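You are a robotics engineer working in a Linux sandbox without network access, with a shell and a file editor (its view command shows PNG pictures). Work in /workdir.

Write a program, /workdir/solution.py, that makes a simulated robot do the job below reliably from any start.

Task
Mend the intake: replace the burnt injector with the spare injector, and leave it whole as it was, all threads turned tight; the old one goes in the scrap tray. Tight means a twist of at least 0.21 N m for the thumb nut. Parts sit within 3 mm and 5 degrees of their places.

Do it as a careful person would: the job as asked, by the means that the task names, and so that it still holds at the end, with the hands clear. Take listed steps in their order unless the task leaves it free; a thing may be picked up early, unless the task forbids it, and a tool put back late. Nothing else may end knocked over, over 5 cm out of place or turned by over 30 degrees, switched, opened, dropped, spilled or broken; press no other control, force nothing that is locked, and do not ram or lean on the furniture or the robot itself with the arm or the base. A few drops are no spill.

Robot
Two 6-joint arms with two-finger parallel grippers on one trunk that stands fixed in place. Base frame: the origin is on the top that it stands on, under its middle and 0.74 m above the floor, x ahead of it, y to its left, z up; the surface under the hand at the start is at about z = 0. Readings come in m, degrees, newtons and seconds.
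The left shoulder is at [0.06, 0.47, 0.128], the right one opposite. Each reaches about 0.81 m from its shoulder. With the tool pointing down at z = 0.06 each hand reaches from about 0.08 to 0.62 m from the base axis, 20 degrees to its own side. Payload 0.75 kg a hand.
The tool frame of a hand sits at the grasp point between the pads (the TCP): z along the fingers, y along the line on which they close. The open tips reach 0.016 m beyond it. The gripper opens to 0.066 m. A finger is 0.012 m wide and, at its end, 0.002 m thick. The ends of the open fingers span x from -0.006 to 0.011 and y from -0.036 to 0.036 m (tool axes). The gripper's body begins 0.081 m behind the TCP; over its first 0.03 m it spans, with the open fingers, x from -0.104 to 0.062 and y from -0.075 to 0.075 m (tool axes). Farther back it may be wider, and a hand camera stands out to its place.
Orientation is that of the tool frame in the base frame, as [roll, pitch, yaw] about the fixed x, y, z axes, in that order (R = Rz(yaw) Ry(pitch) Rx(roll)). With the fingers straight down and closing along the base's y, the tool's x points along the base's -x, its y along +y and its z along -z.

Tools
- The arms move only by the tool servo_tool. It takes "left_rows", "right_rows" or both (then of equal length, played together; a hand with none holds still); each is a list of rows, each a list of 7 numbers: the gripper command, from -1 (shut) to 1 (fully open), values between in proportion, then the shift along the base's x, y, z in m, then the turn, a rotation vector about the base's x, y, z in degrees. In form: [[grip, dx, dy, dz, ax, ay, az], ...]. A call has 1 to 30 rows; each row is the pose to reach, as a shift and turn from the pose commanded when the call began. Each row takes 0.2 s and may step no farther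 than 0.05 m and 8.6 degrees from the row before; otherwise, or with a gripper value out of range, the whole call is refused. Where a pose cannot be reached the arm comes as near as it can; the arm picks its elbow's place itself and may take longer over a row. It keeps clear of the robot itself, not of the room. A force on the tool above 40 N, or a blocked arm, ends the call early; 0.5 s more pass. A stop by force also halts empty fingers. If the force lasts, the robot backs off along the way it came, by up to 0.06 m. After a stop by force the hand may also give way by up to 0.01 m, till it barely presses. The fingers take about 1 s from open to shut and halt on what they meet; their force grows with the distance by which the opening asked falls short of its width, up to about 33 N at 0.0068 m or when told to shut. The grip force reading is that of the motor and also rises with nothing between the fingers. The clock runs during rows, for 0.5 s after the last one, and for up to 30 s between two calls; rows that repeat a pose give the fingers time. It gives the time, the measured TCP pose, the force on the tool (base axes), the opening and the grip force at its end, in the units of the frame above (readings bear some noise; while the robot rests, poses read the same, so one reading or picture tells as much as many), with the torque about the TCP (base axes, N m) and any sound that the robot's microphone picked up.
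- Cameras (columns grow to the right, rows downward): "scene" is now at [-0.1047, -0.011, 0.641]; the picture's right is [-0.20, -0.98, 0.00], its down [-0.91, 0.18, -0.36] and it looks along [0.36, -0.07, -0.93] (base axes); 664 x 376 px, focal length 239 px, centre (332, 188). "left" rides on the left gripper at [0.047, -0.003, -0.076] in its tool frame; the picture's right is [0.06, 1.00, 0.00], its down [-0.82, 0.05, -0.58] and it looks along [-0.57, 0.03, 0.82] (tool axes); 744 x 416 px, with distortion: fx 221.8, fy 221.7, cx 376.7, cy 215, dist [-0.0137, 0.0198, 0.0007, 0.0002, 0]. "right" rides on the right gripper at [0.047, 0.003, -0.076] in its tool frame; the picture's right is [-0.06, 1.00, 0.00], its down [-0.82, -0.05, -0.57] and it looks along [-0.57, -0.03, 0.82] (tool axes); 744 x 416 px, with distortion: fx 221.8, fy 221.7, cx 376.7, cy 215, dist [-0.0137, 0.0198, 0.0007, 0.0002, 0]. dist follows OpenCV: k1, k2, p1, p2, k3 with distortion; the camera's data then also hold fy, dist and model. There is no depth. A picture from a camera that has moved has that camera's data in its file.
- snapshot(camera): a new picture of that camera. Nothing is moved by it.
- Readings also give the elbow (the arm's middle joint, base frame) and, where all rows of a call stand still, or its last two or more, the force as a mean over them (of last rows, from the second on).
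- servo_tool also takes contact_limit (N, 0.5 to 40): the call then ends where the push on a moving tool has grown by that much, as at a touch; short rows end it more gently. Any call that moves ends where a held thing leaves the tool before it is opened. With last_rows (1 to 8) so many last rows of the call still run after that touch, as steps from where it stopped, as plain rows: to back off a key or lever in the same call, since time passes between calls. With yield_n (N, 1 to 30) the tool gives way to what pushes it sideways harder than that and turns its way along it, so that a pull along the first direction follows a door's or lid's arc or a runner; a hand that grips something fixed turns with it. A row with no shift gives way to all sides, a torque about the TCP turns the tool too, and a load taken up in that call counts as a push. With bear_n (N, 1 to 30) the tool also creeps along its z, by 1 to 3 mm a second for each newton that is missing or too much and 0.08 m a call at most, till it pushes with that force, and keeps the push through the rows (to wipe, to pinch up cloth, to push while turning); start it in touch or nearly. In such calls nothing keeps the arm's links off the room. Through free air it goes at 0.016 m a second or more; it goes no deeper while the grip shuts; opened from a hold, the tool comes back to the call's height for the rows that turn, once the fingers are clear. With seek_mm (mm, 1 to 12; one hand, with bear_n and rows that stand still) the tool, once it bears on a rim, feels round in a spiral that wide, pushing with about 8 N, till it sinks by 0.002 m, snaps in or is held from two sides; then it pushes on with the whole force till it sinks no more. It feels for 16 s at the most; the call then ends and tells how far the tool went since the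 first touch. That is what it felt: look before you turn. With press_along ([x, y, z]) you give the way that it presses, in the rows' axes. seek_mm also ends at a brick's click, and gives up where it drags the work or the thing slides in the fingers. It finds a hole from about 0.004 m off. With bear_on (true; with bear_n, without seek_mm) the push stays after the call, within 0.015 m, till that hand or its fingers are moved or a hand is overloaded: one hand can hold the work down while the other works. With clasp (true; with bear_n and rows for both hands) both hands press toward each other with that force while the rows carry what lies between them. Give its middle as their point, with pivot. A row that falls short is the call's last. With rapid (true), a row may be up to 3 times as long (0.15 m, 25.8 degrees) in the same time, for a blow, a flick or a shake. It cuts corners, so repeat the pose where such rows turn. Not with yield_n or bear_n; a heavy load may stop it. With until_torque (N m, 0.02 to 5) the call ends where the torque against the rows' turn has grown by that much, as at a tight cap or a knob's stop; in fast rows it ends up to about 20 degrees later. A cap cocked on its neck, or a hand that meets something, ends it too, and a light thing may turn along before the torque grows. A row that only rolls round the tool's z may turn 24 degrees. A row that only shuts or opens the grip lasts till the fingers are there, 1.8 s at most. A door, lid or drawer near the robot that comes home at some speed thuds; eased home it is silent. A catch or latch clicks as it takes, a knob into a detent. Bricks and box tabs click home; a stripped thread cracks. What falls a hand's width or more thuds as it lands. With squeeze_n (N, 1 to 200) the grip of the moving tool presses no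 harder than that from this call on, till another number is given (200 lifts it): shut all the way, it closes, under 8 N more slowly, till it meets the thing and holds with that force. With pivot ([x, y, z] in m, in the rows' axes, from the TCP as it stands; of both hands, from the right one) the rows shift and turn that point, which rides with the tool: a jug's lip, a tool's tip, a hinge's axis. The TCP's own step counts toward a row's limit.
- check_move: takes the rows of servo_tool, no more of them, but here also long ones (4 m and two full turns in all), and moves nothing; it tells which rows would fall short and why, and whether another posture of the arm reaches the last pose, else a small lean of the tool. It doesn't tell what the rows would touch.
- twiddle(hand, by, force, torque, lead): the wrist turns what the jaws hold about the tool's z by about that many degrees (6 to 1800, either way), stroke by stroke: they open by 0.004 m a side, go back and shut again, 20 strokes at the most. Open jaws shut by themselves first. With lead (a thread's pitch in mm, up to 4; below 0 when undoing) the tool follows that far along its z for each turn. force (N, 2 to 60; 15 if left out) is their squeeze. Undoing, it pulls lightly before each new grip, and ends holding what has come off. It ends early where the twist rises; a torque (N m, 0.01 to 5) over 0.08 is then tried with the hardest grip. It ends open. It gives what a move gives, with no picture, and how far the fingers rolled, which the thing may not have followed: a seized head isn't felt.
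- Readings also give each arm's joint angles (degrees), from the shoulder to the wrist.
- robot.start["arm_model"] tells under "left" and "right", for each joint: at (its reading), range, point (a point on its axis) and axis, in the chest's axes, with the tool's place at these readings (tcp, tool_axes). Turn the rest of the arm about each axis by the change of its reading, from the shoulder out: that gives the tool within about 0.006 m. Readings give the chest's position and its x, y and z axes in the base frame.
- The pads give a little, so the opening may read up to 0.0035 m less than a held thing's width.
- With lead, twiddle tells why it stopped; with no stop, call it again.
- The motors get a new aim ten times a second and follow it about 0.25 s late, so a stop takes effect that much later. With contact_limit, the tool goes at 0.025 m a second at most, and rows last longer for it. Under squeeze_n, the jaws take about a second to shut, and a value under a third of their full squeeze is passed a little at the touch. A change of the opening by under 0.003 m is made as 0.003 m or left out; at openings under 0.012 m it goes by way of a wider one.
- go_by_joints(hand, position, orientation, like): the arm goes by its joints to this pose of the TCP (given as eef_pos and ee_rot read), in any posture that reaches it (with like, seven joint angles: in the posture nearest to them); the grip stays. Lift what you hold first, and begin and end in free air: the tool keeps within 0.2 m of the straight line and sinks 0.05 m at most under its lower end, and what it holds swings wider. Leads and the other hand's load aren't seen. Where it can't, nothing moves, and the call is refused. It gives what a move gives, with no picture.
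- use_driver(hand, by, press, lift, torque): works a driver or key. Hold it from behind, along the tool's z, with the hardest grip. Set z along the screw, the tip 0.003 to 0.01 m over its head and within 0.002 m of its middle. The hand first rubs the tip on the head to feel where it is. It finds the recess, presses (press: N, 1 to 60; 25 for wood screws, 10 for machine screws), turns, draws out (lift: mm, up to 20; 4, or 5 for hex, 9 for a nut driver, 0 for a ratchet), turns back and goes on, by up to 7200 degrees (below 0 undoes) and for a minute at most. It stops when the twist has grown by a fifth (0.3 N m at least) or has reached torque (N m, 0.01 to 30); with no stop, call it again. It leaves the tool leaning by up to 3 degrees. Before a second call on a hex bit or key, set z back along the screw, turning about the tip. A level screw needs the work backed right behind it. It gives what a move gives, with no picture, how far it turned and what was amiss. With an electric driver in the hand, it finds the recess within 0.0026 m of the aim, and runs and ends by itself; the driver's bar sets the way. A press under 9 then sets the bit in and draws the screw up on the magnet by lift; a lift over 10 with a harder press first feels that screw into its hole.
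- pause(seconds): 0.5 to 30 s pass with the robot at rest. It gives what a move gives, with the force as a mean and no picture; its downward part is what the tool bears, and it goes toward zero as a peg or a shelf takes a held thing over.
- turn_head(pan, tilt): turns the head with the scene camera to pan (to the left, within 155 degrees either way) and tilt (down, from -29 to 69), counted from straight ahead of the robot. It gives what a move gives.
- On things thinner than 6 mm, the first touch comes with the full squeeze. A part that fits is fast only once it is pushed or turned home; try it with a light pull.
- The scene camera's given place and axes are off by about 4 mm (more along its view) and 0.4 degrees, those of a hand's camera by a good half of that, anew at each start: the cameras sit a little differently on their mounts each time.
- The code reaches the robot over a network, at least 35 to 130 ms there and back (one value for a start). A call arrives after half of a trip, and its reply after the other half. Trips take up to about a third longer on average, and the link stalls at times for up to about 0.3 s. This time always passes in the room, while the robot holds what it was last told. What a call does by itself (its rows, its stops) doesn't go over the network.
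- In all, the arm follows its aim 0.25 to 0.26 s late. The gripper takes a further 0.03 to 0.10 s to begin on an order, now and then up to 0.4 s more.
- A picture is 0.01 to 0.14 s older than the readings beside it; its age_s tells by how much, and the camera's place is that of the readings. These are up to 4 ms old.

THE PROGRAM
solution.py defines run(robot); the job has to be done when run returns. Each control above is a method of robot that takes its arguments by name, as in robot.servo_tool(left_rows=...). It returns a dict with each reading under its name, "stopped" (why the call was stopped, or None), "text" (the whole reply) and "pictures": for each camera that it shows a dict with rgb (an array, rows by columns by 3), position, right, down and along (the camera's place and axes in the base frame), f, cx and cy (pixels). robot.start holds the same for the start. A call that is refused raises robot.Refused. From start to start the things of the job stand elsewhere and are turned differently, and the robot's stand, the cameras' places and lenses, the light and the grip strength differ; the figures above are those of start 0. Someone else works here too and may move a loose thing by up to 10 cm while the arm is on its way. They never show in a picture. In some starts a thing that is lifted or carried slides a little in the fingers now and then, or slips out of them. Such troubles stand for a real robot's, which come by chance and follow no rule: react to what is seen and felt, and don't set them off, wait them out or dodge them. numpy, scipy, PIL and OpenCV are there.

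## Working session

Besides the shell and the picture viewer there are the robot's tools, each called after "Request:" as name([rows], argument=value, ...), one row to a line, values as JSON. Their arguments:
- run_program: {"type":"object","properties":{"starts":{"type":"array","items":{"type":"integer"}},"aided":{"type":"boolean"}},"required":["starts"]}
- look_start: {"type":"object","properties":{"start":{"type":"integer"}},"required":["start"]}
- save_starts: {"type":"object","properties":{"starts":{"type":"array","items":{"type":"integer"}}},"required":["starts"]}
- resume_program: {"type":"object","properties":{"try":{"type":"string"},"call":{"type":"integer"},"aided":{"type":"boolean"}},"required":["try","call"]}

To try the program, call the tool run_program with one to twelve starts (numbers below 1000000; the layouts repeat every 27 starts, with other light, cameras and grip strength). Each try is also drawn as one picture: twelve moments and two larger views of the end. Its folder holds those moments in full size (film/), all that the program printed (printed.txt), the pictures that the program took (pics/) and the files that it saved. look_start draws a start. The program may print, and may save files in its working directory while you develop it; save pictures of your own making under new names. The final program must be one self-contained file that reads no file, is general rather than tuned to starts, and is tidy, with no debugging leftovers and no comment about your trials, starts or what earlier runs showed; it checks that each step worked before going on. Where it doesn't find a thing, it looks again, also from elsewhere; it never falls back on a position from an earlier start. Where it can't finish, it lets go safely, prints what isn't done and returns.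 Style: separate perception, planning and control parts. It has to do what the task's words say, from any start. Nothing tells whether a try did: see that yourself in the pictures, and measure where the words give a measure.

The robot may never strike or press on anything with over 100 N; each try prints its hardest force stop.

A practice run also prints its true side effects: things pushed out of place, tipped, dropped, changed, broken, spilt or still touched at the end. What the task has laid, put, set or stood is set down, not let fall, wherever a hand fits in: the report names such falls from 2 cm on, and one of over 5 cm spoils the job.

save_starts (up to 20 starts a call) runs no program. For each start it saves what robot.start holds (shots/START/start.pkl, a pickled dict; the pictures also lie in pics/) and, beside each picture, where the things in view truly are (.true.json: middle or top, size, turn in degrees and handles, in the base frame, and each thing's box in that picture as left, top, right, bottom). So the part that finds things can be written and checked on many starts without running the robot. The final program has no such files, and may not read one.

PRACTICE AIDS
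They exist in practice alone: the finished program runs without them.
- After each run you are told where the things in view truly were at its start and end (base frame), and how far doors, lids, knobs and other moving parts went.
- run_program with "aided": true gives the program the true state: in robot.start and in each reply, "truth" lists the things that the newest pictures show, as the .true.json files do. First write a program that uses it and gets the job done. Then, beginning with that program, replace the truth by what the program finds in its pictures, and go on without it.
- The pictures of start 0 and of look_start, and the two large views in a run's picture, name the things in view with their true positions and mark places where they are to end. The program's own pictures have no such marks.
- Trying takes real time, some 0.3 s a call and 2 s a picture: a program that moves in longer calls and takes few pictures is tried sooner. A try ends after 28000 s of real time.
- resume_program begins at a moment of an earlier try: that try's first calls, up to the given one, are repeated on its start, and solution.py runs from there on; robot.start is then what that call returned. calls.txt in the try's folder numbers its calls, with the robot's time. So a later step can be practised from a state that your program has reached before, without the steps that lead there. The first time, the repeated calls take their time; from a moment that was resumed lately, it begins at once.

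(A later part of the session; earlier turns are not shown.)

```bash
cd /workdir/dev; cat src/60_control.py src/38_scene.py
```

```text
# ======================================================================================
# Control, part 1: one arm with its hand and camera
# ======================================================================================

class Setback(Exception):
    """A step went wrong in a way that can be made good."""


class Slip(Setback):
    """A held part has left the fingers."""


class DeadEnd(Exception):
    """The job can't go on."""


class Drive:
    """Tracks the pose that an arm is commanded to, and how far its joints lag behind that.

    A joint comes to rest short of its command by a sag, plus a dead band against its last
    direction. A Kalman filter learns both, and any error in the commanded pose, from free moves.
    """

    BAND = np.array([0.27, 0.55, 0.5, 0.25, 0.25, 0.35])
    SAG = np.array([0.1, 0.4, 0.5, 0.3, 0.3, 0.15])

    def __init__(self, linkage, joints):
        self.linkage, self.joints = linkage, joints
        self.sag, self.band = np.zeros(6), self.BAND.copy()
        self.covariance = np.diag(np.r_[np.zeros(6), self.SAG, 0.35 * self.BAND] ** 2)
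        self.aim, self.exact = None, False
        self.restart(linkage.forward(joints)[0], exact=False)

    def restart(self, aim, exact):
        """Begin anew from a commanded pose that is known exactly, or roughly."""
        self.aim, self.exact = aim, exact
        self.covariance[:6, :] = self.covariance[:, :6] = 0
        self.covariance[:6, :6] = np.diag(np.array([4.0, 4.0, 5.0, 1.0, 1.0, 0.6]) * (0.02 if exact else 1)) ** 2

    def aimed_joints(self, joints):
        shift, turn = difference(self.aim, self.linkage.forward(joints)[0])
        solved = self.linkage.solve(self.aim)
        if not in_reach(solved):
            return joints + np.linalg.lstsq(self.linkage.jacobian(joints), np.r_[shift, turn], rcond=1e-4)[0]
        return joints + wrap(solved - joints)

    def strain(self, joints):
        return self.aimed_joints(joints) - joints - self.sag

    def learn(self, joints, direction):
        """Take in where the joints came to rest; direction is -1 to 1, and 0 where one stood still."""
        kept = np.exp(-0.002 - norm((joints - self.joints)[1:5]) / 90.0)
        fade = np.r_[np.ones(6), np.full(6, kept), np.ones(6)]
        self.joints, self.sag = joints, self.sag * kept
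        growth = np.r_[np.full(3, 0.02), np.full(3, 0.002), np.sqrt(1 - kept ** 2) * self.SAG,
                       (0.02 + 0.2 * np.sqrt(1 - kept ** 2)) * self.BAND]
        self.covariance = self.covariance * np.outer(fade, fade) + np.diag(growth ** 2)
        to_base = np.eye(6) * MM
        to_base[3:, 3:] = self.aim[:3, :3]
        slopes = np.hstack([-np.linalg.solve(self.linkage.jacobian(joints), to_base), np.eye(6), np.diag(direction)])
        surprise = self.strain(joints) - direction * self.band
        noise = np.diag((0.1 + (1 - np.abs(direction)) * self.band) ** 2)
        if surprise @ np.linalg.solve(slopes @ self.covariance @ slopes.T + noise, surprise) > 60:
            self.covariance[:6, :6] += np.diag([8.0, 8.0, 8.0, 1.5, 1.5, 1.5]) ** 2
        gain = self.covariance @ slopes.T @ np.linalg.inv(slopes @ self.covariance @ slopes.T + noise)
        change = gain @ surprise
        self.covariance -= gain @ slopes @ self.covariance
        self.aim = pose(self.aim[:3, 3] + change[:3] * MM, self.aim[:3, :3] @ rotation(change[3:6]))
        self.sag += change[6:12]
        self.band = np.clip(self.band + change[12:], 0.2 * self.BAND, 3.5 * self.BAND)


class Arm:
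    """Moves one arm to true poses, works its fingers, and takes pictures with its camera."""

    def __init__(self, robot, hand):
        self.robot, self.hand, self.reading = robot, hand, robot.start
        self.linkage = Linkage(robot.start["arm_model"][hand], np.array(robot.start["chest position"]))
        self.estimate = HandEstimate(self.linkage)
        self.drive = Drive(self.linkage, self.joints)
        self.grip = 1.0
        self.load, self.width = None, 0.0

    def read(self, name):
        return np.array(self.reading[f"{self.hand}_{name}"], float)

    @property
    def read_pose(self):
        return pose(self.read("eef_pos"), Rotation.from_euler("xyz", self.read("ee_rot"), degrees=True).as_matrix())

    @property
    def joints(self):
        coarse = self.read("joint angles")[MOVING_JOINTS]
        solved = self.linkage.solve(self.read_pose)
        return solved if np.abs(solved - coarse).max() < 0.4 else coarse

    @property
    def tool(self):
        return self.estimate.tool(self.joints)

    @property
    def opening(self):
        return float(self.read("opening"))

    def picture(self):
        view = View(self.robot.snapshot(camera=self.hand)["pictures"][self.hand])
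        if self.estimate.mount is None:
            self.estimate.measure_mount(view, self.read_pose, self.opening)
        self.estimate.age(self.joints)
        self.estimate.place(view, self.opening, self.load)
        return view

    def anchor(self):
        """Give the robot the believed command outright, so that it is known exactly."""
        aim = self.drive.aim
        angles = Rotation.from_matrix(aim[:3, :3]).as_euler("xyz", degrees=True)
        try:
            self.reading = self.robot.go_by_joints(hand=self.hand, position=aim[:3, 3].tolist(),
                                                   orientation=angles.tolist(), like=self.read("joint angles").tolist())
        except self.robot.Refused:
            return
        self.drive.restart(aim, exact=True)

    def send(self, aims, **options):
        """Play commanded poses as the rows of one call; True if it ended at the torque asked for."""
        rows = [[self.grip, *np.concatenate(difference(aim, self.drive.aim)).tolist()] for aim in aims]
        self.reading = self.robot.servo_tool(**{f"{self.hand}_rows": rows}, **options)
        self.drive.aim, stopped = aims[-1], self.reading["stopped"] or ""
        if not stopped and "out of reach" in self.reading["text"]:
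            stopped = "the arm fell short"
        if stopped:
            self.drive.restart(self.read_pose, exact=False)
        if self.load and ("left the tool" in stopped or self.opening < self.width - 6 * MM):
            self.load = None
            raise Slip("the part slipped out of the fingers")
        if stopped and not ("until_torque" in options and "torque grew" in stopped):
            raise Setback(stopped)
        return bool(stopped)

    def command(self, aims, step=0.03, roll=22.5, **options):
        """Command joint angles in turn, with as many rows between them as the limits ask for."""
        rows, last = [], self.drive.aimed_joints(self.joints)
        for aim in aims:
            rolling = np.abs(aim - last)[:5].max() < 1e-6
            for count in itertools.count(1):
                poses = [self.linkage.forward(joints)[0] for joints in np.linspace(last, aim, count + 1)]
                if np.abs(aim - last).max() / count < 24 and all(
                        norm(shift) < step and norm(turn) < (roll if rolling else 7.5)
                        for shift, turn in map(difference, poses[1:], poses)):
                    break
            rows, last = rows + poses[1:], aim
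        while rows:
            turned = np.cumsum([norm(turn) for _, turn in map(difference, rows, [self.drive.aim, *rows])])
            count = min(30, int(np.sum(turned < 175)))
            if self.send(rows[:count], **options):
                return True
            rows = rows[count:]
        return False

    def follow(self, path, step=0.03, free=True):
        """Go through joint readings, each joint aimed past its goal by its sag and dead band."""
        drive, before, last, aims = self.drive, self.joints, self.joints, []
        direction = np.clip(drive.strain(last) / drive.band, -1, 1)
        run = np.zeros(6)
        for joints in path:
            change = joints - last
            direction = np.clip(direction + change / 0.04, -1, 1)
            run = np.where(change * run > 0, run + change, change)
            aims.append(joints + drive.sag + direction * drive.band)
            last = joints
        self.command(aims, step)
        if free:
            moved = (np.abs(self.joints - before) > 0.12) | (np.abs(run) > 0.12)
            drive.learn(self.joints, np.where(moved & (np.abs(direction) == 1), direction, 0.0))

    def line(self, goal, step=0.008, free=True):
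        """Move the tool straight to a pose."""
        start = self.tool
        shift, turn = difference(goal, start)
        count = int(np.ceil(max(norm(shift) / step, norm(turn) / 6.0, 1)))
        path = self.estimate.joints_for(np.array([between(start, goal, (k + 1) / count) for k in range(count)]))
        if not in_reach(path) or np.abs(path - self.joints).max() > 100:
            raise Setback("the way is out of reach")
        self.follow(path, max(1.6 * step, 0.015), free)

    def settle(self, goal, within=0.9 * MM, tries=3):
        """Correct the tool's pose until it is close to the goal."""
        for _ in range(tries):
            shift, turn = difference(goal, self.tool)
            if norm(shift * [1, 1, 0.5]) < within and norm(turn) < 0.7:
                return
            self.line(goal)

    def press_down(self, goal, beyond, step=3 * MM):
        """Sink toward a pose in small steps until something holds the tool up; False if nothing did."""
        for height in np.arange(self.tool[2, 3] - goal[2, 3] - step, -beyond - 2 * step, -step):
            self.line(shifted(goal, height * Z), free=False)
            if self.tool[2, 3] - goal[2, 3] - height > 3 * MM:
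                return True
        return False

    def ease(self):
        """Stop pressing, and stay."""
        self.line(shifted(self.tool, 0.2 * MM * Z), free=False)

    def roll(self, spin, pace=22.5, **options):
        """Turn the last joint alone to an angle; True if it ended at the torque asked for."""
        return self.command([np.r_[self.drive.aimed_joints(self.joints)[:5], spin]], roll=pace, **options)

    def open(self, opening):
        self.load, self.grip = None, float(np.clip(2 * opening / FULL_OPENING - 1, -1, 1))
        self.send([self.drive.aim])

    def shut(self, width, squeeze=200):
        """Pinch something; False if what lies between the fingers hasn't that width."""
        self.width, self.grip = width, -1.0
        self.send([self.drive.aim], squeeze_n=squeeze)
        return -4 * MM < self.opening - width < 1.5 * MM


# ======================================================================================
# Perception, part 5: what is known of the scene
# ======================================================================================

CLOSE_RANGE = 0.24


class Scene:
    """The things of the job and their believed poses; a pose is None while a thing is lost or held."""

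    def __init__(self, shoulders):
        self.intake = Thing("intake", INTAKE, [((-0.032, 0.046, 0.012), RED), ((0, -0.036, 0.157), BRASS)])
        self.tray = Thing("scrap tray", TRAY, [((0, 0, 0.03), RED)], solids=TRAY_WALLS)
        patches = [((x, y, z), PAPER) for x in (-0.1, 0, 0.1) for y, z in ((-0.05, 0.08), (0.03, 0))]
        self.leaflet = Thing("leaflet", LEAFLET, patches, solids=LEAFLET_SPACE)
        self.nut, self.cap = a_nut(), a_cap()
        self.burnt = an_injector("burnt injector", BROWN, (40, 28, 17))
        self.spare = an_injector("spare injector", YELLOW, (165, 165, 165))
        self.parts = [self.nut, self.cap, self.burnt, self.spare]
        self.robot = [Body(MAST, np.eye(4)), *(Body(ARM_FOOT, pose(place * [1, 1, 0])) for place in shoulders)]
        self.bench, self.bench_points, self.free_places = None, np.zeros((0, 3)), []

    def solids(self, *without):
        things = [self.intake, self.tray, self.leaflet, *self.parts]
        return self.robot + [thing.solid for thing in things if thing.frame is not None and thing not in without]

    def landmarks(self):
        """The bodies that are fixed to the intake, and all the others."""
        fixed = [self.intake, *(part for part in self.parts if part.seated)]
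        return [thing.body for thing in fixed if thing.frame is not None], self.solids(*fixed)

    def seat_of(self, part):
        return self.intake.frame @ part.seat

    def assume_assembled(self):
        for part in (self.nut, self.cap, self.burnt):
            part.frame, part.seated, part.inspected = self.seat_of(part), True, True

    def lose(self, thing, near=None):
        if thing.frame is not None or near is not None:
            thing.last_place = near if thing.frame is None else thing.frame[:3, 3]
        thing.frame = None
        if thing in self.parts:
            thing.seated = thing.inspected = False

    def ground(self, place):
        """The height of what a small thing would lie on there."""
        bodies = [thing.solid for thing in (self.intake, self.tray) if thing.frame is not None]
        return max(0.0, 0.03 - cast(bodies, np.r_[place[:2], 0.03], -Z[None])[0][0])

    def map_bench(self, view):
        """Add what an overview shows of the bench to its outline."""
        self.bench_points = np.vstack([self.bench_points, Finder(view, self.robot).bench_places()])
        if len(self.bench_points) > 200:
            self.bench = Region(self.bench_points)

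    def map_free_places(self, view):
        """Note the places of the bench that show bare, but for what known things hide."""
        finder = Finder(view, self.solids())
        disc = np.array([[x, y, 0] for x in range(-5, 6) for y in range(-5, 6) if x * x + y * y <= 26]) * 0.01
        grid = np.array(list(itertools.product(np.arange(-0.3, 0.8, 0.04), np.arange(-0.6, 0.61, 0.04), [0.0])))
        self.free_places = [place for place in grid[self.bench.depth(grid) > 0.06]
                            if finder.unclaimed(place + disc).mean() > 0.9]

    def perches(self, thing):
        """Poses off the level ground in which a part may have come to rest."""
        if thing not in self.parts:
            return []
        frames = [self.intake.frame @ hole for hole in REST_HOLES if thing.stemmed]
        if not any(part.seated and part.seat[2, 3] == thing.seat[2, 3] for part in self.parts):
            frames += [shifted(self.seat_of(thing), share * thing.entry * Z) for share in (0, 0.5, 1)]
        return [frame @ upright((0, 0, 0), yaw) for frame in frames for yaw in range(0, 360, 30)]

    def find(self, views, thing, least=0.0):
        """Look for a thing anywhere in some pictures; returns the merit of the sighting, or 0 without a better one."""
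        finders = [Finder(view, self.solids(thing) + view.own) for view in views]
        if thing is self.leaflet:
            finders[-1].keep_to(self.bench)
        ground = self.ground if thing in self.parts else lambda _place: 0.0
        sighting = Search(thing, finders, self.bench).run(ground, self.perches(thing))
        if sighting is None or sighting.merit < least:
            return 0.0
        thing.frame = sighting.frame
        thing.level()
        if thing in self.parts:
            thing.seated = False
            thing.inspected = norm(thing.body.middle - views[-1].eye) < CLOSE_RANGE and sighting.merit > PLAIN_MERIT
            if len(views) == 1 and views[0].own:
                self.track(views[0], thing)
        return sighting.merit

    def track(self, view, thing, shift=2 * MM, lift=1.5 * MM):
        """Follow a thing that should be near its believed pose; returns the merit, or 0 if it isn't there."""
        body, others = thing.body, self.solids(thing) + view.own
        middle, tilt = body.middle, 0.5 if thing.frame[2, 2] > 0.995 else 3.0
        shifts, turns = [shift * X, shift * Y, lift * Z], [tilt * X, tilt * Y, 5 * Z]
        match = fit(view, [body], others, middle, freedom(middle, shifts, turns))
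        if thing in self.parts and match.merit < PLAIN_MERIT:
            loose = fit(view, [body], others, middle, freedom(middle, (shift + 3 * MM) * np.eye(3), 12 * np.eye(3)))
            match = loose if loose.merit > match.merit + 0.08 else match
        if match.merit < LEAST_MERIT:
            return 0.0
        thing.frame = match.motion @ thing.frame
        thing.level()
        return match.merit

    def track_in_hand(self, view, tool, load):
        """Follow a held part, whose frame is given in the tool's, as it slides between the pads."""
        body, others = load.moved(tool), self.solids() + view.own[:len(FINGERS)]
        pad, (x, y, z) = apply(tool, PAD), tool[:3, :3].T
        matches = [fit(view, [body], others, pad, freedom(pad, [way * x, 0.3 * MM * y, way * z],
                                                          [0.5 * x, turn * y, 0.5 * z, turn * body.frame[:3, 2]]))
                   for way, turn in ((1.2 * MM, 2.0), (4 * MM, 10.0))]
        match = matches[1] if matches[1].merit > matches[0].merit + 0.04 else matches[0]
        if match.merit > LEAST_MERIT:
            load.frame = inverse(tool) @ match.motion @ body.frame
        return match.merit > LEAST_MERIT

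    def check_seat(self, view, part):
        """Measure a part that should be at its seat, and note whether it is home; None if it doesn't show."""
        if not self.track(view, part, 0.5 * MM, 2.5 * MM):
            return None
        self.track(view, part, 0.5 * MM, 0.5 * MM)
        seat = self.seat_of(part)
        shift, askew = part.frame[:3, 3] - seat[:3, 3], part.angle(part.frame, seat)
        highest = THREAD_LENGTH if part is self.nut else 0.0
        part.seated = norm(shift[:2]) < 2.5 * MM and -3 * MM < shift[2] < highest + 2.5 * MM and askew < 3.2
        part.inspected = True
        if part.seated:
            part.frame = upright(seat[:3, 3] + np.clip(shift[2], 0, highest) * Z, heading(part.frame[:, 0]))
        return part.seated

    def check_twist(self, view, part):
        """Note whether a seated part that is mostly hidden has been turned, going by its colours."""
        finder, seat = Finder(view, self.solids(part) + view.own), self.seat_of(part)
        evidence = {angle: finder.evidence(Body(part.shapes, seat @ upright((0, 0, 0), angle)))
                    for angle in range(-180, 180)}
        best = max(evidence, key=evidence.get)
        if abs(best) > 4 and evidence[best] > evidence[0] + 40:
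            part.frame, part.seated = seat @ upright((0, 0, 0), best), False
        return part.seated

    def on_stud(self):
        shift = difference(self.nut.frame, self.seat_of(self.nut))[0]
        return norm(shift[:2]) < 4 * MM and abs(shift[2]) < self.nut.entry

    def in_tray(self, part):
        if self.tray.frame is None:
            return False
        return bool(np.all(np.abs(apply(inverse(self.tray.frame), part.body.middle)) < (0.06, 0.045, 0.05)))
```

```bash
cd /workdir/dev; cat src/65_job.py
```

```text
# ======================================================================================
# Control, part 2: getting about and looking
# ======================================================================================

class Explorer:
    """Takes one arm at a time through free air, and keeps the scene up to date with pictures."""

    HEAD_TILT = 69

    def __init__(self, robot):
        self.robot = robot
        self.arms = {hand: Arm(robot, hand) for hand in ("left", "right")}
        self.scene = Scene([arm.linkage.shoulder for arm in self.arms.values()])
        self.planner = Planner(self.scene, {hand: arm.estimate for hand, arm in self.arms.items()},
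                               lambda: {hand: arm.joints for hand, arm in self.arms.items()})
        self.arm = None

    def travel(self, joints):
        arm = self.arm
        if not arm.drive.exact:
            arm.anchor()
        path = route(arm.estimate, arm.joints, joints, arm.opening, self.scene.solids(), arm.load)
        if path is None:
            raise Setback("there is no free way")
        arm.follow(path)

    def travel_to(self, tool):
        joints = self.arm.estimate.joints_for(tool)
        if not in_reach(joints):
            raise Setback("the place is out of reach")
        self.travel(joints)

    def withdraw(self, way):
        """Draw the hand back along its fingers, as far as the arm can."""
        for share in (1.0, 0.7, 0.4):
            if in_reach(self.arm.estimate.joints_for(backed(self.arm.tool, share * way))):
                return self.arm.line(backed(self.arm.tool, share * way))

    def stow(self):
        if self.arm:
            self.travel(home())
            self.arm = None

    def use(self, hand):
        """Put a hand to work; the first time, it takes its bearings from the intake."""
        if self.arm is not self.arms[hand]:
            self.stow()
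            self.arm = self.arms[hand]
        if self.scene.intake.frame is not None and not self.arm.estimate.calibrated:
            self.arm.estimate.centre = self.scene.intake.frame[:3, 3]
            lookouts = self.planner.lookouts(self.arm.estimate.centre + 0.12 * Z, 0.13, [hand])
            for _, joints in itertools.islice(lookouts, 4):
                self.travel(joints)
                self.look()
                if self.arm.estimate.calibrated:
                    break

    def look(self, need_intake=False):
        """A picture from the hand, used first to correct the hand's pose and that of its load."""
        arm, view = self.arm, self.arm.picture()
        landmarks, others = self.scene.landmarks()
        if not (landmarks and arm.estimate.observe(view, landmarks, others)) and need_intake:
            raise Setback("the intake doesn't show")
        arm.estimate.place(view, arm.opening, arm.load)
        if arm.load:
            self.scene.track_in_hand(view, arm.tool, arm.load)
        return view

    def overview(self, pan):
        self.robot.turn_head(pan=pan, tilt=self.HEAD_TILT)
        return View(self.robot.snapshot(camera="scene")["pictures"]["scene"])

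    def close_views(self, place, distance, count):
        """Sets of pictures of a place from the hands: from up to so many sides, one by one and then all together."""
        hands = [self.arm.hand] if self.arm and self.arm.load else self.arms
        sides, views = [], []
        for hand, joints in self.planner.lookouts(place, distance, hands, self.arm and self.arm.load):
            side = self.arms[hand].estimate.tool(joints)[:3, 0]
            if all(angle_between(side, other) > 80 for other in sides):
                sides.append(side)
                self.use(hand)
                if not self.arm.load and self.arm.grip < 1:
                    self.arm.open(FULL_OPENING)
                self.travel(joints)
                views.append(self.look())
                yield views[-1:]
                if len(views) == count:
                    break
        if len(views) > 1:
            yield views

    def search_views(self, place):
        """Sets of pictures in which something that was lost near a place may show, the nearest first."""
        if self.arm:
            yield [self.look()]
            yield [self.overview(0)]
            yield from self.close_views(place * [1, 1, 0], 0.2, 3)
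            if not self.arm.load:
                self.stow()
                yield from ([self.overview(pan)] for pan in (0, 40, -40))
        for radius, count in ((0.12, 4), (0.27, 8)):
            for angle in np.arange(count) * 360 / count:
                around = place * [1, 1, 0] + radius * about_z(angle)[:, 0]
                if self.scene.bench.depth(around) > 0:
                    yield from self.close_views(around, 0.26, 1)

    def inspect(self, part):
        """Find a part again from close by, and from other sides too unless it shows plainly."""
        best = 0.0
        for views in self.close_views(part.body.middle, 0.09, 3):
            best = max(best, self.scene.find(views, part, best if len(views) == 1 else 0.0))
            if best > PLAIN_MERIT:
                break
        part.inspected = best > 0
        return part.inspected

    def make_sure_of(self, thing):
        """Look for a thing until its pose is known well enough to work with."""
        def known():
            return thing.frame is not None and (thing not in self.scene.parts or thing.inspected or self.inspect(thing))

        if known():
            return
        self.scene.lose(thing)
        for views in self.search_views(thing.last_place):
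            if self.scene.find(views, thing) and known():
                return
            thing.frame = None
        raise DeadEnd(f"the {thing.name} is nowhere to be seen")

    def survey(self):
        """Clear the view, and find the things of the job."""
        scene = self.scene
        for arm in self.arms.values():
            arm.follow([np.r_[arm.joints[0], home()[1:5], arm.joints[5]], home()])
        merits, views = dict.fromkeys([scene.tray, scene.intake, scene.leaflet, scene.spare], 0.0), []
        for pan in (0, 45, -45, 120, -120):
            views.append(self.overview(pan))
            scene.map_bench(views[-1])
            for thing, merit in merits.items():
                if scene.bench and merit < PLAIN_MERIT:
                    merits[thing] = max(merit, scene.find(views[-1:], thing, merit))
                    if thing is scene.intake and merits[thing]:
                        scene.assume_assembled()
            if min(merits.values()) >= PLAIN_MERIT:
                break
        if scene.bench is None:
            raise DeadEnd("the bench is nowhere to be seen")
        if scene.intake.frame is None:
            self.make_sure_of(scene.intake)
            scene.assume_assembled()
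        for thing in (scene.tray, scene.spare):
            if thing.frame is None:
                scene.lose(thing, near=scene.intake.frame[:3, 3])
                self.make_sure_of(thing)
        self.make_sure_of(scene.spare)
        scene.map_free_places(views[0])


# ======================================================================================
# Control, part 3: the work of the hands
# ======================================================================================

ATTEMPTS = 10
GAP = 5 * MM
NUDGES = np.array([[0, 0, 0], [0, 0, 0], [1, 0, 0], [-1, 0, 0], [0, 1, 0], [0, -1, 0]]) * 1.5 * MM
SEATING_TORQUE, TIGHT_TORQUE = 0.15, 0.33


class Mechanic(Explorer):
    """Takes parts, sets them down or fits them, and turns the nut."""

    def __init__(self, robot):
        super().__init__(robot)
        self.grasp = None

    def persist(self, step, what):
        """Repeat a step until it reports that its work is done."""
        for _ in range(ATTEMPTS):
            try:
                if step():
                    return
            except Setback as setback:
                print(f"Setback while trying to {what}: {setback}.")
        raise DeadEnd(f"could not {what}")

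    @property
    def holding(self):
        return self.arm is not None and self.arm.load is not None

    @contextmanager
    def handling(self, part, tool=None):
        """Work on a part at a pose. After a setback an empty hand comes clear, and the part counts as lost."""
        try:
            yield
        except Setback as setback:
            if tool is not None and not isinstance(setback, Slip):
                self.planner.avoid(self.arm.hand, tool)
            if not self.holding:
                self.scene.lose(part, self.arm.tool[:3, 3])
                self.arm.open(max(self.arm.opening, self.arm.width + FINGER_ROOM))
                self.withdraw(0.04)
            raise

    def approach(self, part, tool_for):
        """Bring the open fingers round a part, watching it all the way."""
        for way, shift in ((HOVER, 5 * MM), (HOVER / 2, 2 * MM), (0.0, 1 * MM)):
            if way < HOVER:
                self.arm.line(backed(tool_for(), way))
            view = self.look()
            there = self.scene.check_seat(view, part) is not None if part.seated else self.scene.track(view, part, shift)
            if not there:
                raise Setback(f"the {part.name} isn't where it was")
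            self.arm.settle(backed(tool_for(), way), 2 * MM if way else 1 * MM)

    def lift(self, part, grasp):
        """Raise a pinched part clear of where it was."""
        self.grasp, self.arm.load = grasp, Body(part.shapes, inverse(grasp.frame))
        self.scene.lose(part)
        self.arm.line(shifted(self.arm.tool, (part.entry + LIFT) * Z), step=0.005, free=False)

    def pick(self, part, contact):
        grasp, part.frame = contact.grasp, contact.spot.frame
        self.use(grasp.hand)
        self.arm.open(contact.opening)
        with self.handling(part, part.frame @ grasp.frame):
            self.travel_to(backed(part.frame @ grasp.frame, HOVER))
            self.approach(part, lambda: part.frame @ grasp.frame)
            in_hand = inverse(self.arm.tool) @ part.frame
            if not self.arm.shut(grasp.width):
                raise Setback(f"the fingers missed the {part.name}")
            centred = shifted(in_hand, (inverse(grasp.frame)[1, 3] - in_hand[1, 3]) * Y)
            self.lift(part, replace(grasp, frame=inverse(centred)))

    def over(self, spot, height):
        """The tool's pose that has its load so high over a spot."""
        return shifted(spot.frame, height * Z) @ inverse(self.arm.load.frame)

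    def sink(self, spot):
        """Lower the load until it bears on a spot, searching a little if it catches on a rim."""
        arm = self.arm
        for nudge in NUDGES if spot.entry else NUDGES[:1]:
            arm.line(self.over(spot, spot.entry + GAP))
            self.watch(spot)
            if not self.planner.has_room(arm.hand, self.over(spot, 0.0), arm.opening):
                break
            arm.settle(shifted(self.over(spot, spot.entry + GAP), nudge))
            borne = arm.press_down(shifted(self.over(spot, 0.0), nudge), 3 * MM if spot.entry else 8 * MM)
            short = arm.tool[2, 3] - self.over(spot, 0.0)[2, 3]
            if -5 * MM < short < 3.5 * MM if spot.entry else borne and short < 8 * MM:
                return arm.ease()
        arm.line(self.over(spot, spot.entry + LIFT))
        raise Setback("the part won't go down")

    def watch(self, spot):
        """Look at a spot from over it; the tray may have been moved."""
        view = self.look(need_intake=spot.on is self.scene.intake)
        if spot.on is self.scene.tray and not self.scene.track(view, spot.on, 8 * MM):
            self.scene.lose(spot.on)
            raise Setback("the tray isn't where it was")

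    def put(self, part, contact):
        """Set the held part down, then see where it is."""
        arm, scene, spot = self.arm, self.scene, contact.spot
        with self.handling(part, self.over(spot, 0.0)):
            self.travel_to(self.over(spot, spot.entry + LIFT))
            self.watch(spot)
            self.sink(spot)
            part.frame = spot.frame if spot.entry else arm.tool @ arm.load.frame
            arm.open(contact.opening)
            self.withdraw(0.04)
        if spot.tumbles_to is not None:
            return scene.lose(part)
        view = self.look()
        if not spot.is_seat:
            part.inspected = scene.track(view, part) > PLAIN_MERIT
        elif not scene.check_seat(view, part):
            part.inspected = False
            self.planner.avoid(arm.hand, spot.frame @ contact.grasp.frame)

    def bring(self, part, goals, arrived, what):
        """Move a part until it is seen to have arrived, by way of stops where one move can't do it."""
        def step():
            self.make_sure_of(self.scene.tray)
            if not self.holding:
                self.make_sure_of(part)
                if arrived():
                    return True
                contact = self.planner.take(part, goals())
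                if contact is None:
                    part.inspected = False
                    raise Setback(f"no hand can take the {part.name}")
                self.pick(part, contact)
            held = replace(self.grasp, frame=inverse(self.arm.load.frame))
            contact = (self.planner.leave(part, goals(), held)
                       or self.planner.leave(part, self.planner.stops(part), held))
            if contact is None:
                raise DeadEnd(f"there is no place for the {part.name}")
            self.put(part, contact)
            return False

        self.persist(step, what)

    def park(self, part):
        self.bring(part, lambda: self.planner.parking_spots(part), lambda: part.body.middle[2] < 0.055,
                   f"set the {part.name} aside")

    def scrap(self, part):
        self.bring(part, self.planner.tray_spots, lambda: self.scene.in_tray(part), f"put the {part.name} in the tray")

    def install(self, part):
        self.bring(part, lambda: self.planner.seat_spots(part), lambda: part.seated, f"fit the {part.name}")

    def come_to_nut(self, undoing):
        """Bring a hand round the nut; returns the angles of its last joint where strokes begin and end."""
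        nut, strokes = self.scene.nut, self.planner.strokes()
        if strokes is None:
            raise DeadEnd("no hand can turn the thumb nut")
        begin, end = (strokes.tight_end, strokes.loose_end) if undoing else (strokes.loose_end, strokes.tight_end)
        self.use(strokes.hand)
        self.arm.open(nut.grips[0].width + FINGER_ROOM)
        self.travel_to(backed(self.planner.nut_tool(strokes.hand, begin), HOVER))
        with self.handling(nut):
            self.approach(nut, lambda: self.planner.nut_tool(strokes.hand, begin))
        return begin, end

    def regrip_nut(self, spin, squeeze):
        """Let go of the nut, wind the wrist back, and pinch the nut again on its axis."""
        arm, width = self.arm, self.scene.nut.grips[0].width
        if arm.grip < 0:
            arm.open(width + FINGER_ROOM)
        if not arm.drive.exact:
            arm.anchor()
        if abs(arm.joints[5] - spin) > 5:
            arm.line(backed(self.planner.nut_tool(arm.hand, arm.joints[5]), 6 * MM))
            arm.roll(spin)
            self.look()
        arm.settle(self.planner.nut_tool(arm.hand, spin), tries=2)
        if not arm.shut(width, squeeze):
            raise Setback("the fingers missed the thumb nut")

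    def turn_nut(self, spin, **options):
        """One stroke, with the nut's height kept track of; True if it ended at the torque asked for."""
        nut, before = self.scene.nut, self.arm.joints[5]
        ended = self.arm.roll(spin, **options)
        undone = self.arm.linkage.side * (before - self.arm.joints[5]) / 360
        rise = np.clip(self.nut_rise() + undone * THREAD_PITCH, 0, THREAD_LENGTH)
        nut.frame = shifted(self.scene.seat_of(nut), rise * Z)
        return ended

    def nut_rise(self):
        return self.scene.nut.frame[2, 3] - self.scene.seat_of(self.scene.nut)[2, 3]

    def nut_is_free(self):
        """Pull lightly on the pinched nut, and tell whether it comes along."""
        start = self.arm.tool
        self.arm.line(shifted(start, 4 * MM * Z), free=False)
        if self.arm.tool[2, 3] - start[2, 3] > 1.8 * MM:
            return True
        self.arm.line(shifted(self.arm.tool, -0.5 * MM * Z), free=False)
        return False

    def unscrew(self):
        """Turn the nut until it is off its thread, and lift it."""
        nut = self.scene.nut

        def step():
            if self.holding:
                return True
            self.make_sure_of(nut)
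            if not self.scene.on_stud():
                return True
            begin, end = self.come_to_nut(undoing=True)
            with self.handling(nut):
                for _ in range(int(360 * (THREAD_LENGTH / THREAD_PITCH + 4) / abs(end - begin))):
                    self.regrip_nut(begin, 200)
                    self.turn_nut(end)
                    if self.nut_rise() > THREAD_LENGTH - 1.5 * THREAD_PITCH and self.nut_is_free():
                        self.lift(nut, Grasp(self.arm.hand, pose(NUT_HOLD * Z, DOWN), self.arm.width))
                        return True
                raise Setback("the thumb nut stays on")

        self.persist(step, "undo the thumb nut")

    def start_thread(self, begin, end):
        """Turn the nut under light pressure until its thread holds it."""
        for _ in range(4):
            self.regrip_nut(begin, 20)
            self.arm.line(shifted(self.arm.tool, -2 * MM * Z), free=False)
            height = self.scene.nut.frame
            if self.turn_nut(end, until_torque=SEATING_TORQUE) or not self.nut_is_free():
                return
            self.scene.nut.frame = height
            self.arm.press_down(self.planner.nut_tool(self.arm.hand, self.arm.joints[5]), 2 * MM)
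            self.arm.ease()
        raise Setback("the thread doesn't catch")

    def screw_down(self):
        """Fit the nut, run it down and turn it tight."""
        nut = self.scene.nut

        def step():
            self.make_sure_of(nut)
            if not self.scene.on_stud():
                self.install(nut)
            begin, end = self.come_to_nut(undoing=False)
            with self.handling(nut):
                self.start_thread(begin, end)
                for _ in range(int(360 * (THREAD_LENGTH / THREAD_PITCH + 4) / abs(end - begin))):
                    self.regrip_nut(begin, 20)
                    if self.turn_nut(end, until_torque=SEATING_TORQUE):
                        break
                tight = self.tighten(begin, end)
                self.arm.open(nut.grips[0].width + FINGER_ROOM)
                self.withdraw(0.04)
            return self.scene.check_seat(self.look(), nut) and tight and self.nut_rise() < 2.5 * MM

        self.persist(step, "turn the thumb nut tight")

    def tighten(self, begin, end):
        """Turn the nut slowly until the twist is well over what is asked; True if that was felt."""
        middle = (begin + end) / 2
        for squeeze in (26, 200):
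            self.regrip_nut(middle, squeeze)
            if self.turn_nut(middle + np.clip(end - middle, -60, 60), pace=1.5, until_torque=TIGHT_TORQUE):
                return True
        return False

    def fit_spare_and_cap(self):
        """Fit the spare and the cap over it; if that turns the spare, the cap comes off again."""
        scene = self.scene

        def step():
            if not scene.spare.seated:
                self.park(scene.cap)
                self.install(scene.spare)
            self.install(scene.cap)
            return scene.check_twist(self.look(), scene.spare)

        self.persist(step, "fit the spare injector and the fuel cap")

    def leave(self):
        """Set down what is held, and take the hands away."""
        if self.holding:
            part = next(part for part in self.scene.parts if part.shapes is self.arm.load.shapes)
            self.park(part)
        self.stow()


def run(robot):
    mechanic = Mechanic(robot)
    scene = mechanic.scene
    steps = [("find the intake, the spare injector and the tray", mechanic.survey),
             ("undo the thumb nut", mechanic.unscrew),
             ("set the thumb nut aside", lambda: mechanic.park(scene.nut)),
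             ("take the fuel cap off", lambda: mechanic.park(scene.cap)),
             ("put the burnt injector in the tray", lambda: mechanic.scrap(scene.burnt)),
             ("fit the spare injector and the fuel cap", mechanic.fit_spare_and_cap),
             ("turn the thumb nut on tight", mechanic.screw_down)]
    try:
        while steps:
            steps[0][1]()
            steps.pop(0)
        print("The intake is mended.")
    except (DeadEnd, Setback, robot.Refused) as trouble:
        print(f"Stopped: {trouble}. Not done: {'; '.join(name for name, _ in steps)}.")
    try:
        mechanic.leave()
    except (DeadEnd, Setback, robot.Refused) as trouble:
        print(f"The hands could not be taken clear: {trouble}.")
```

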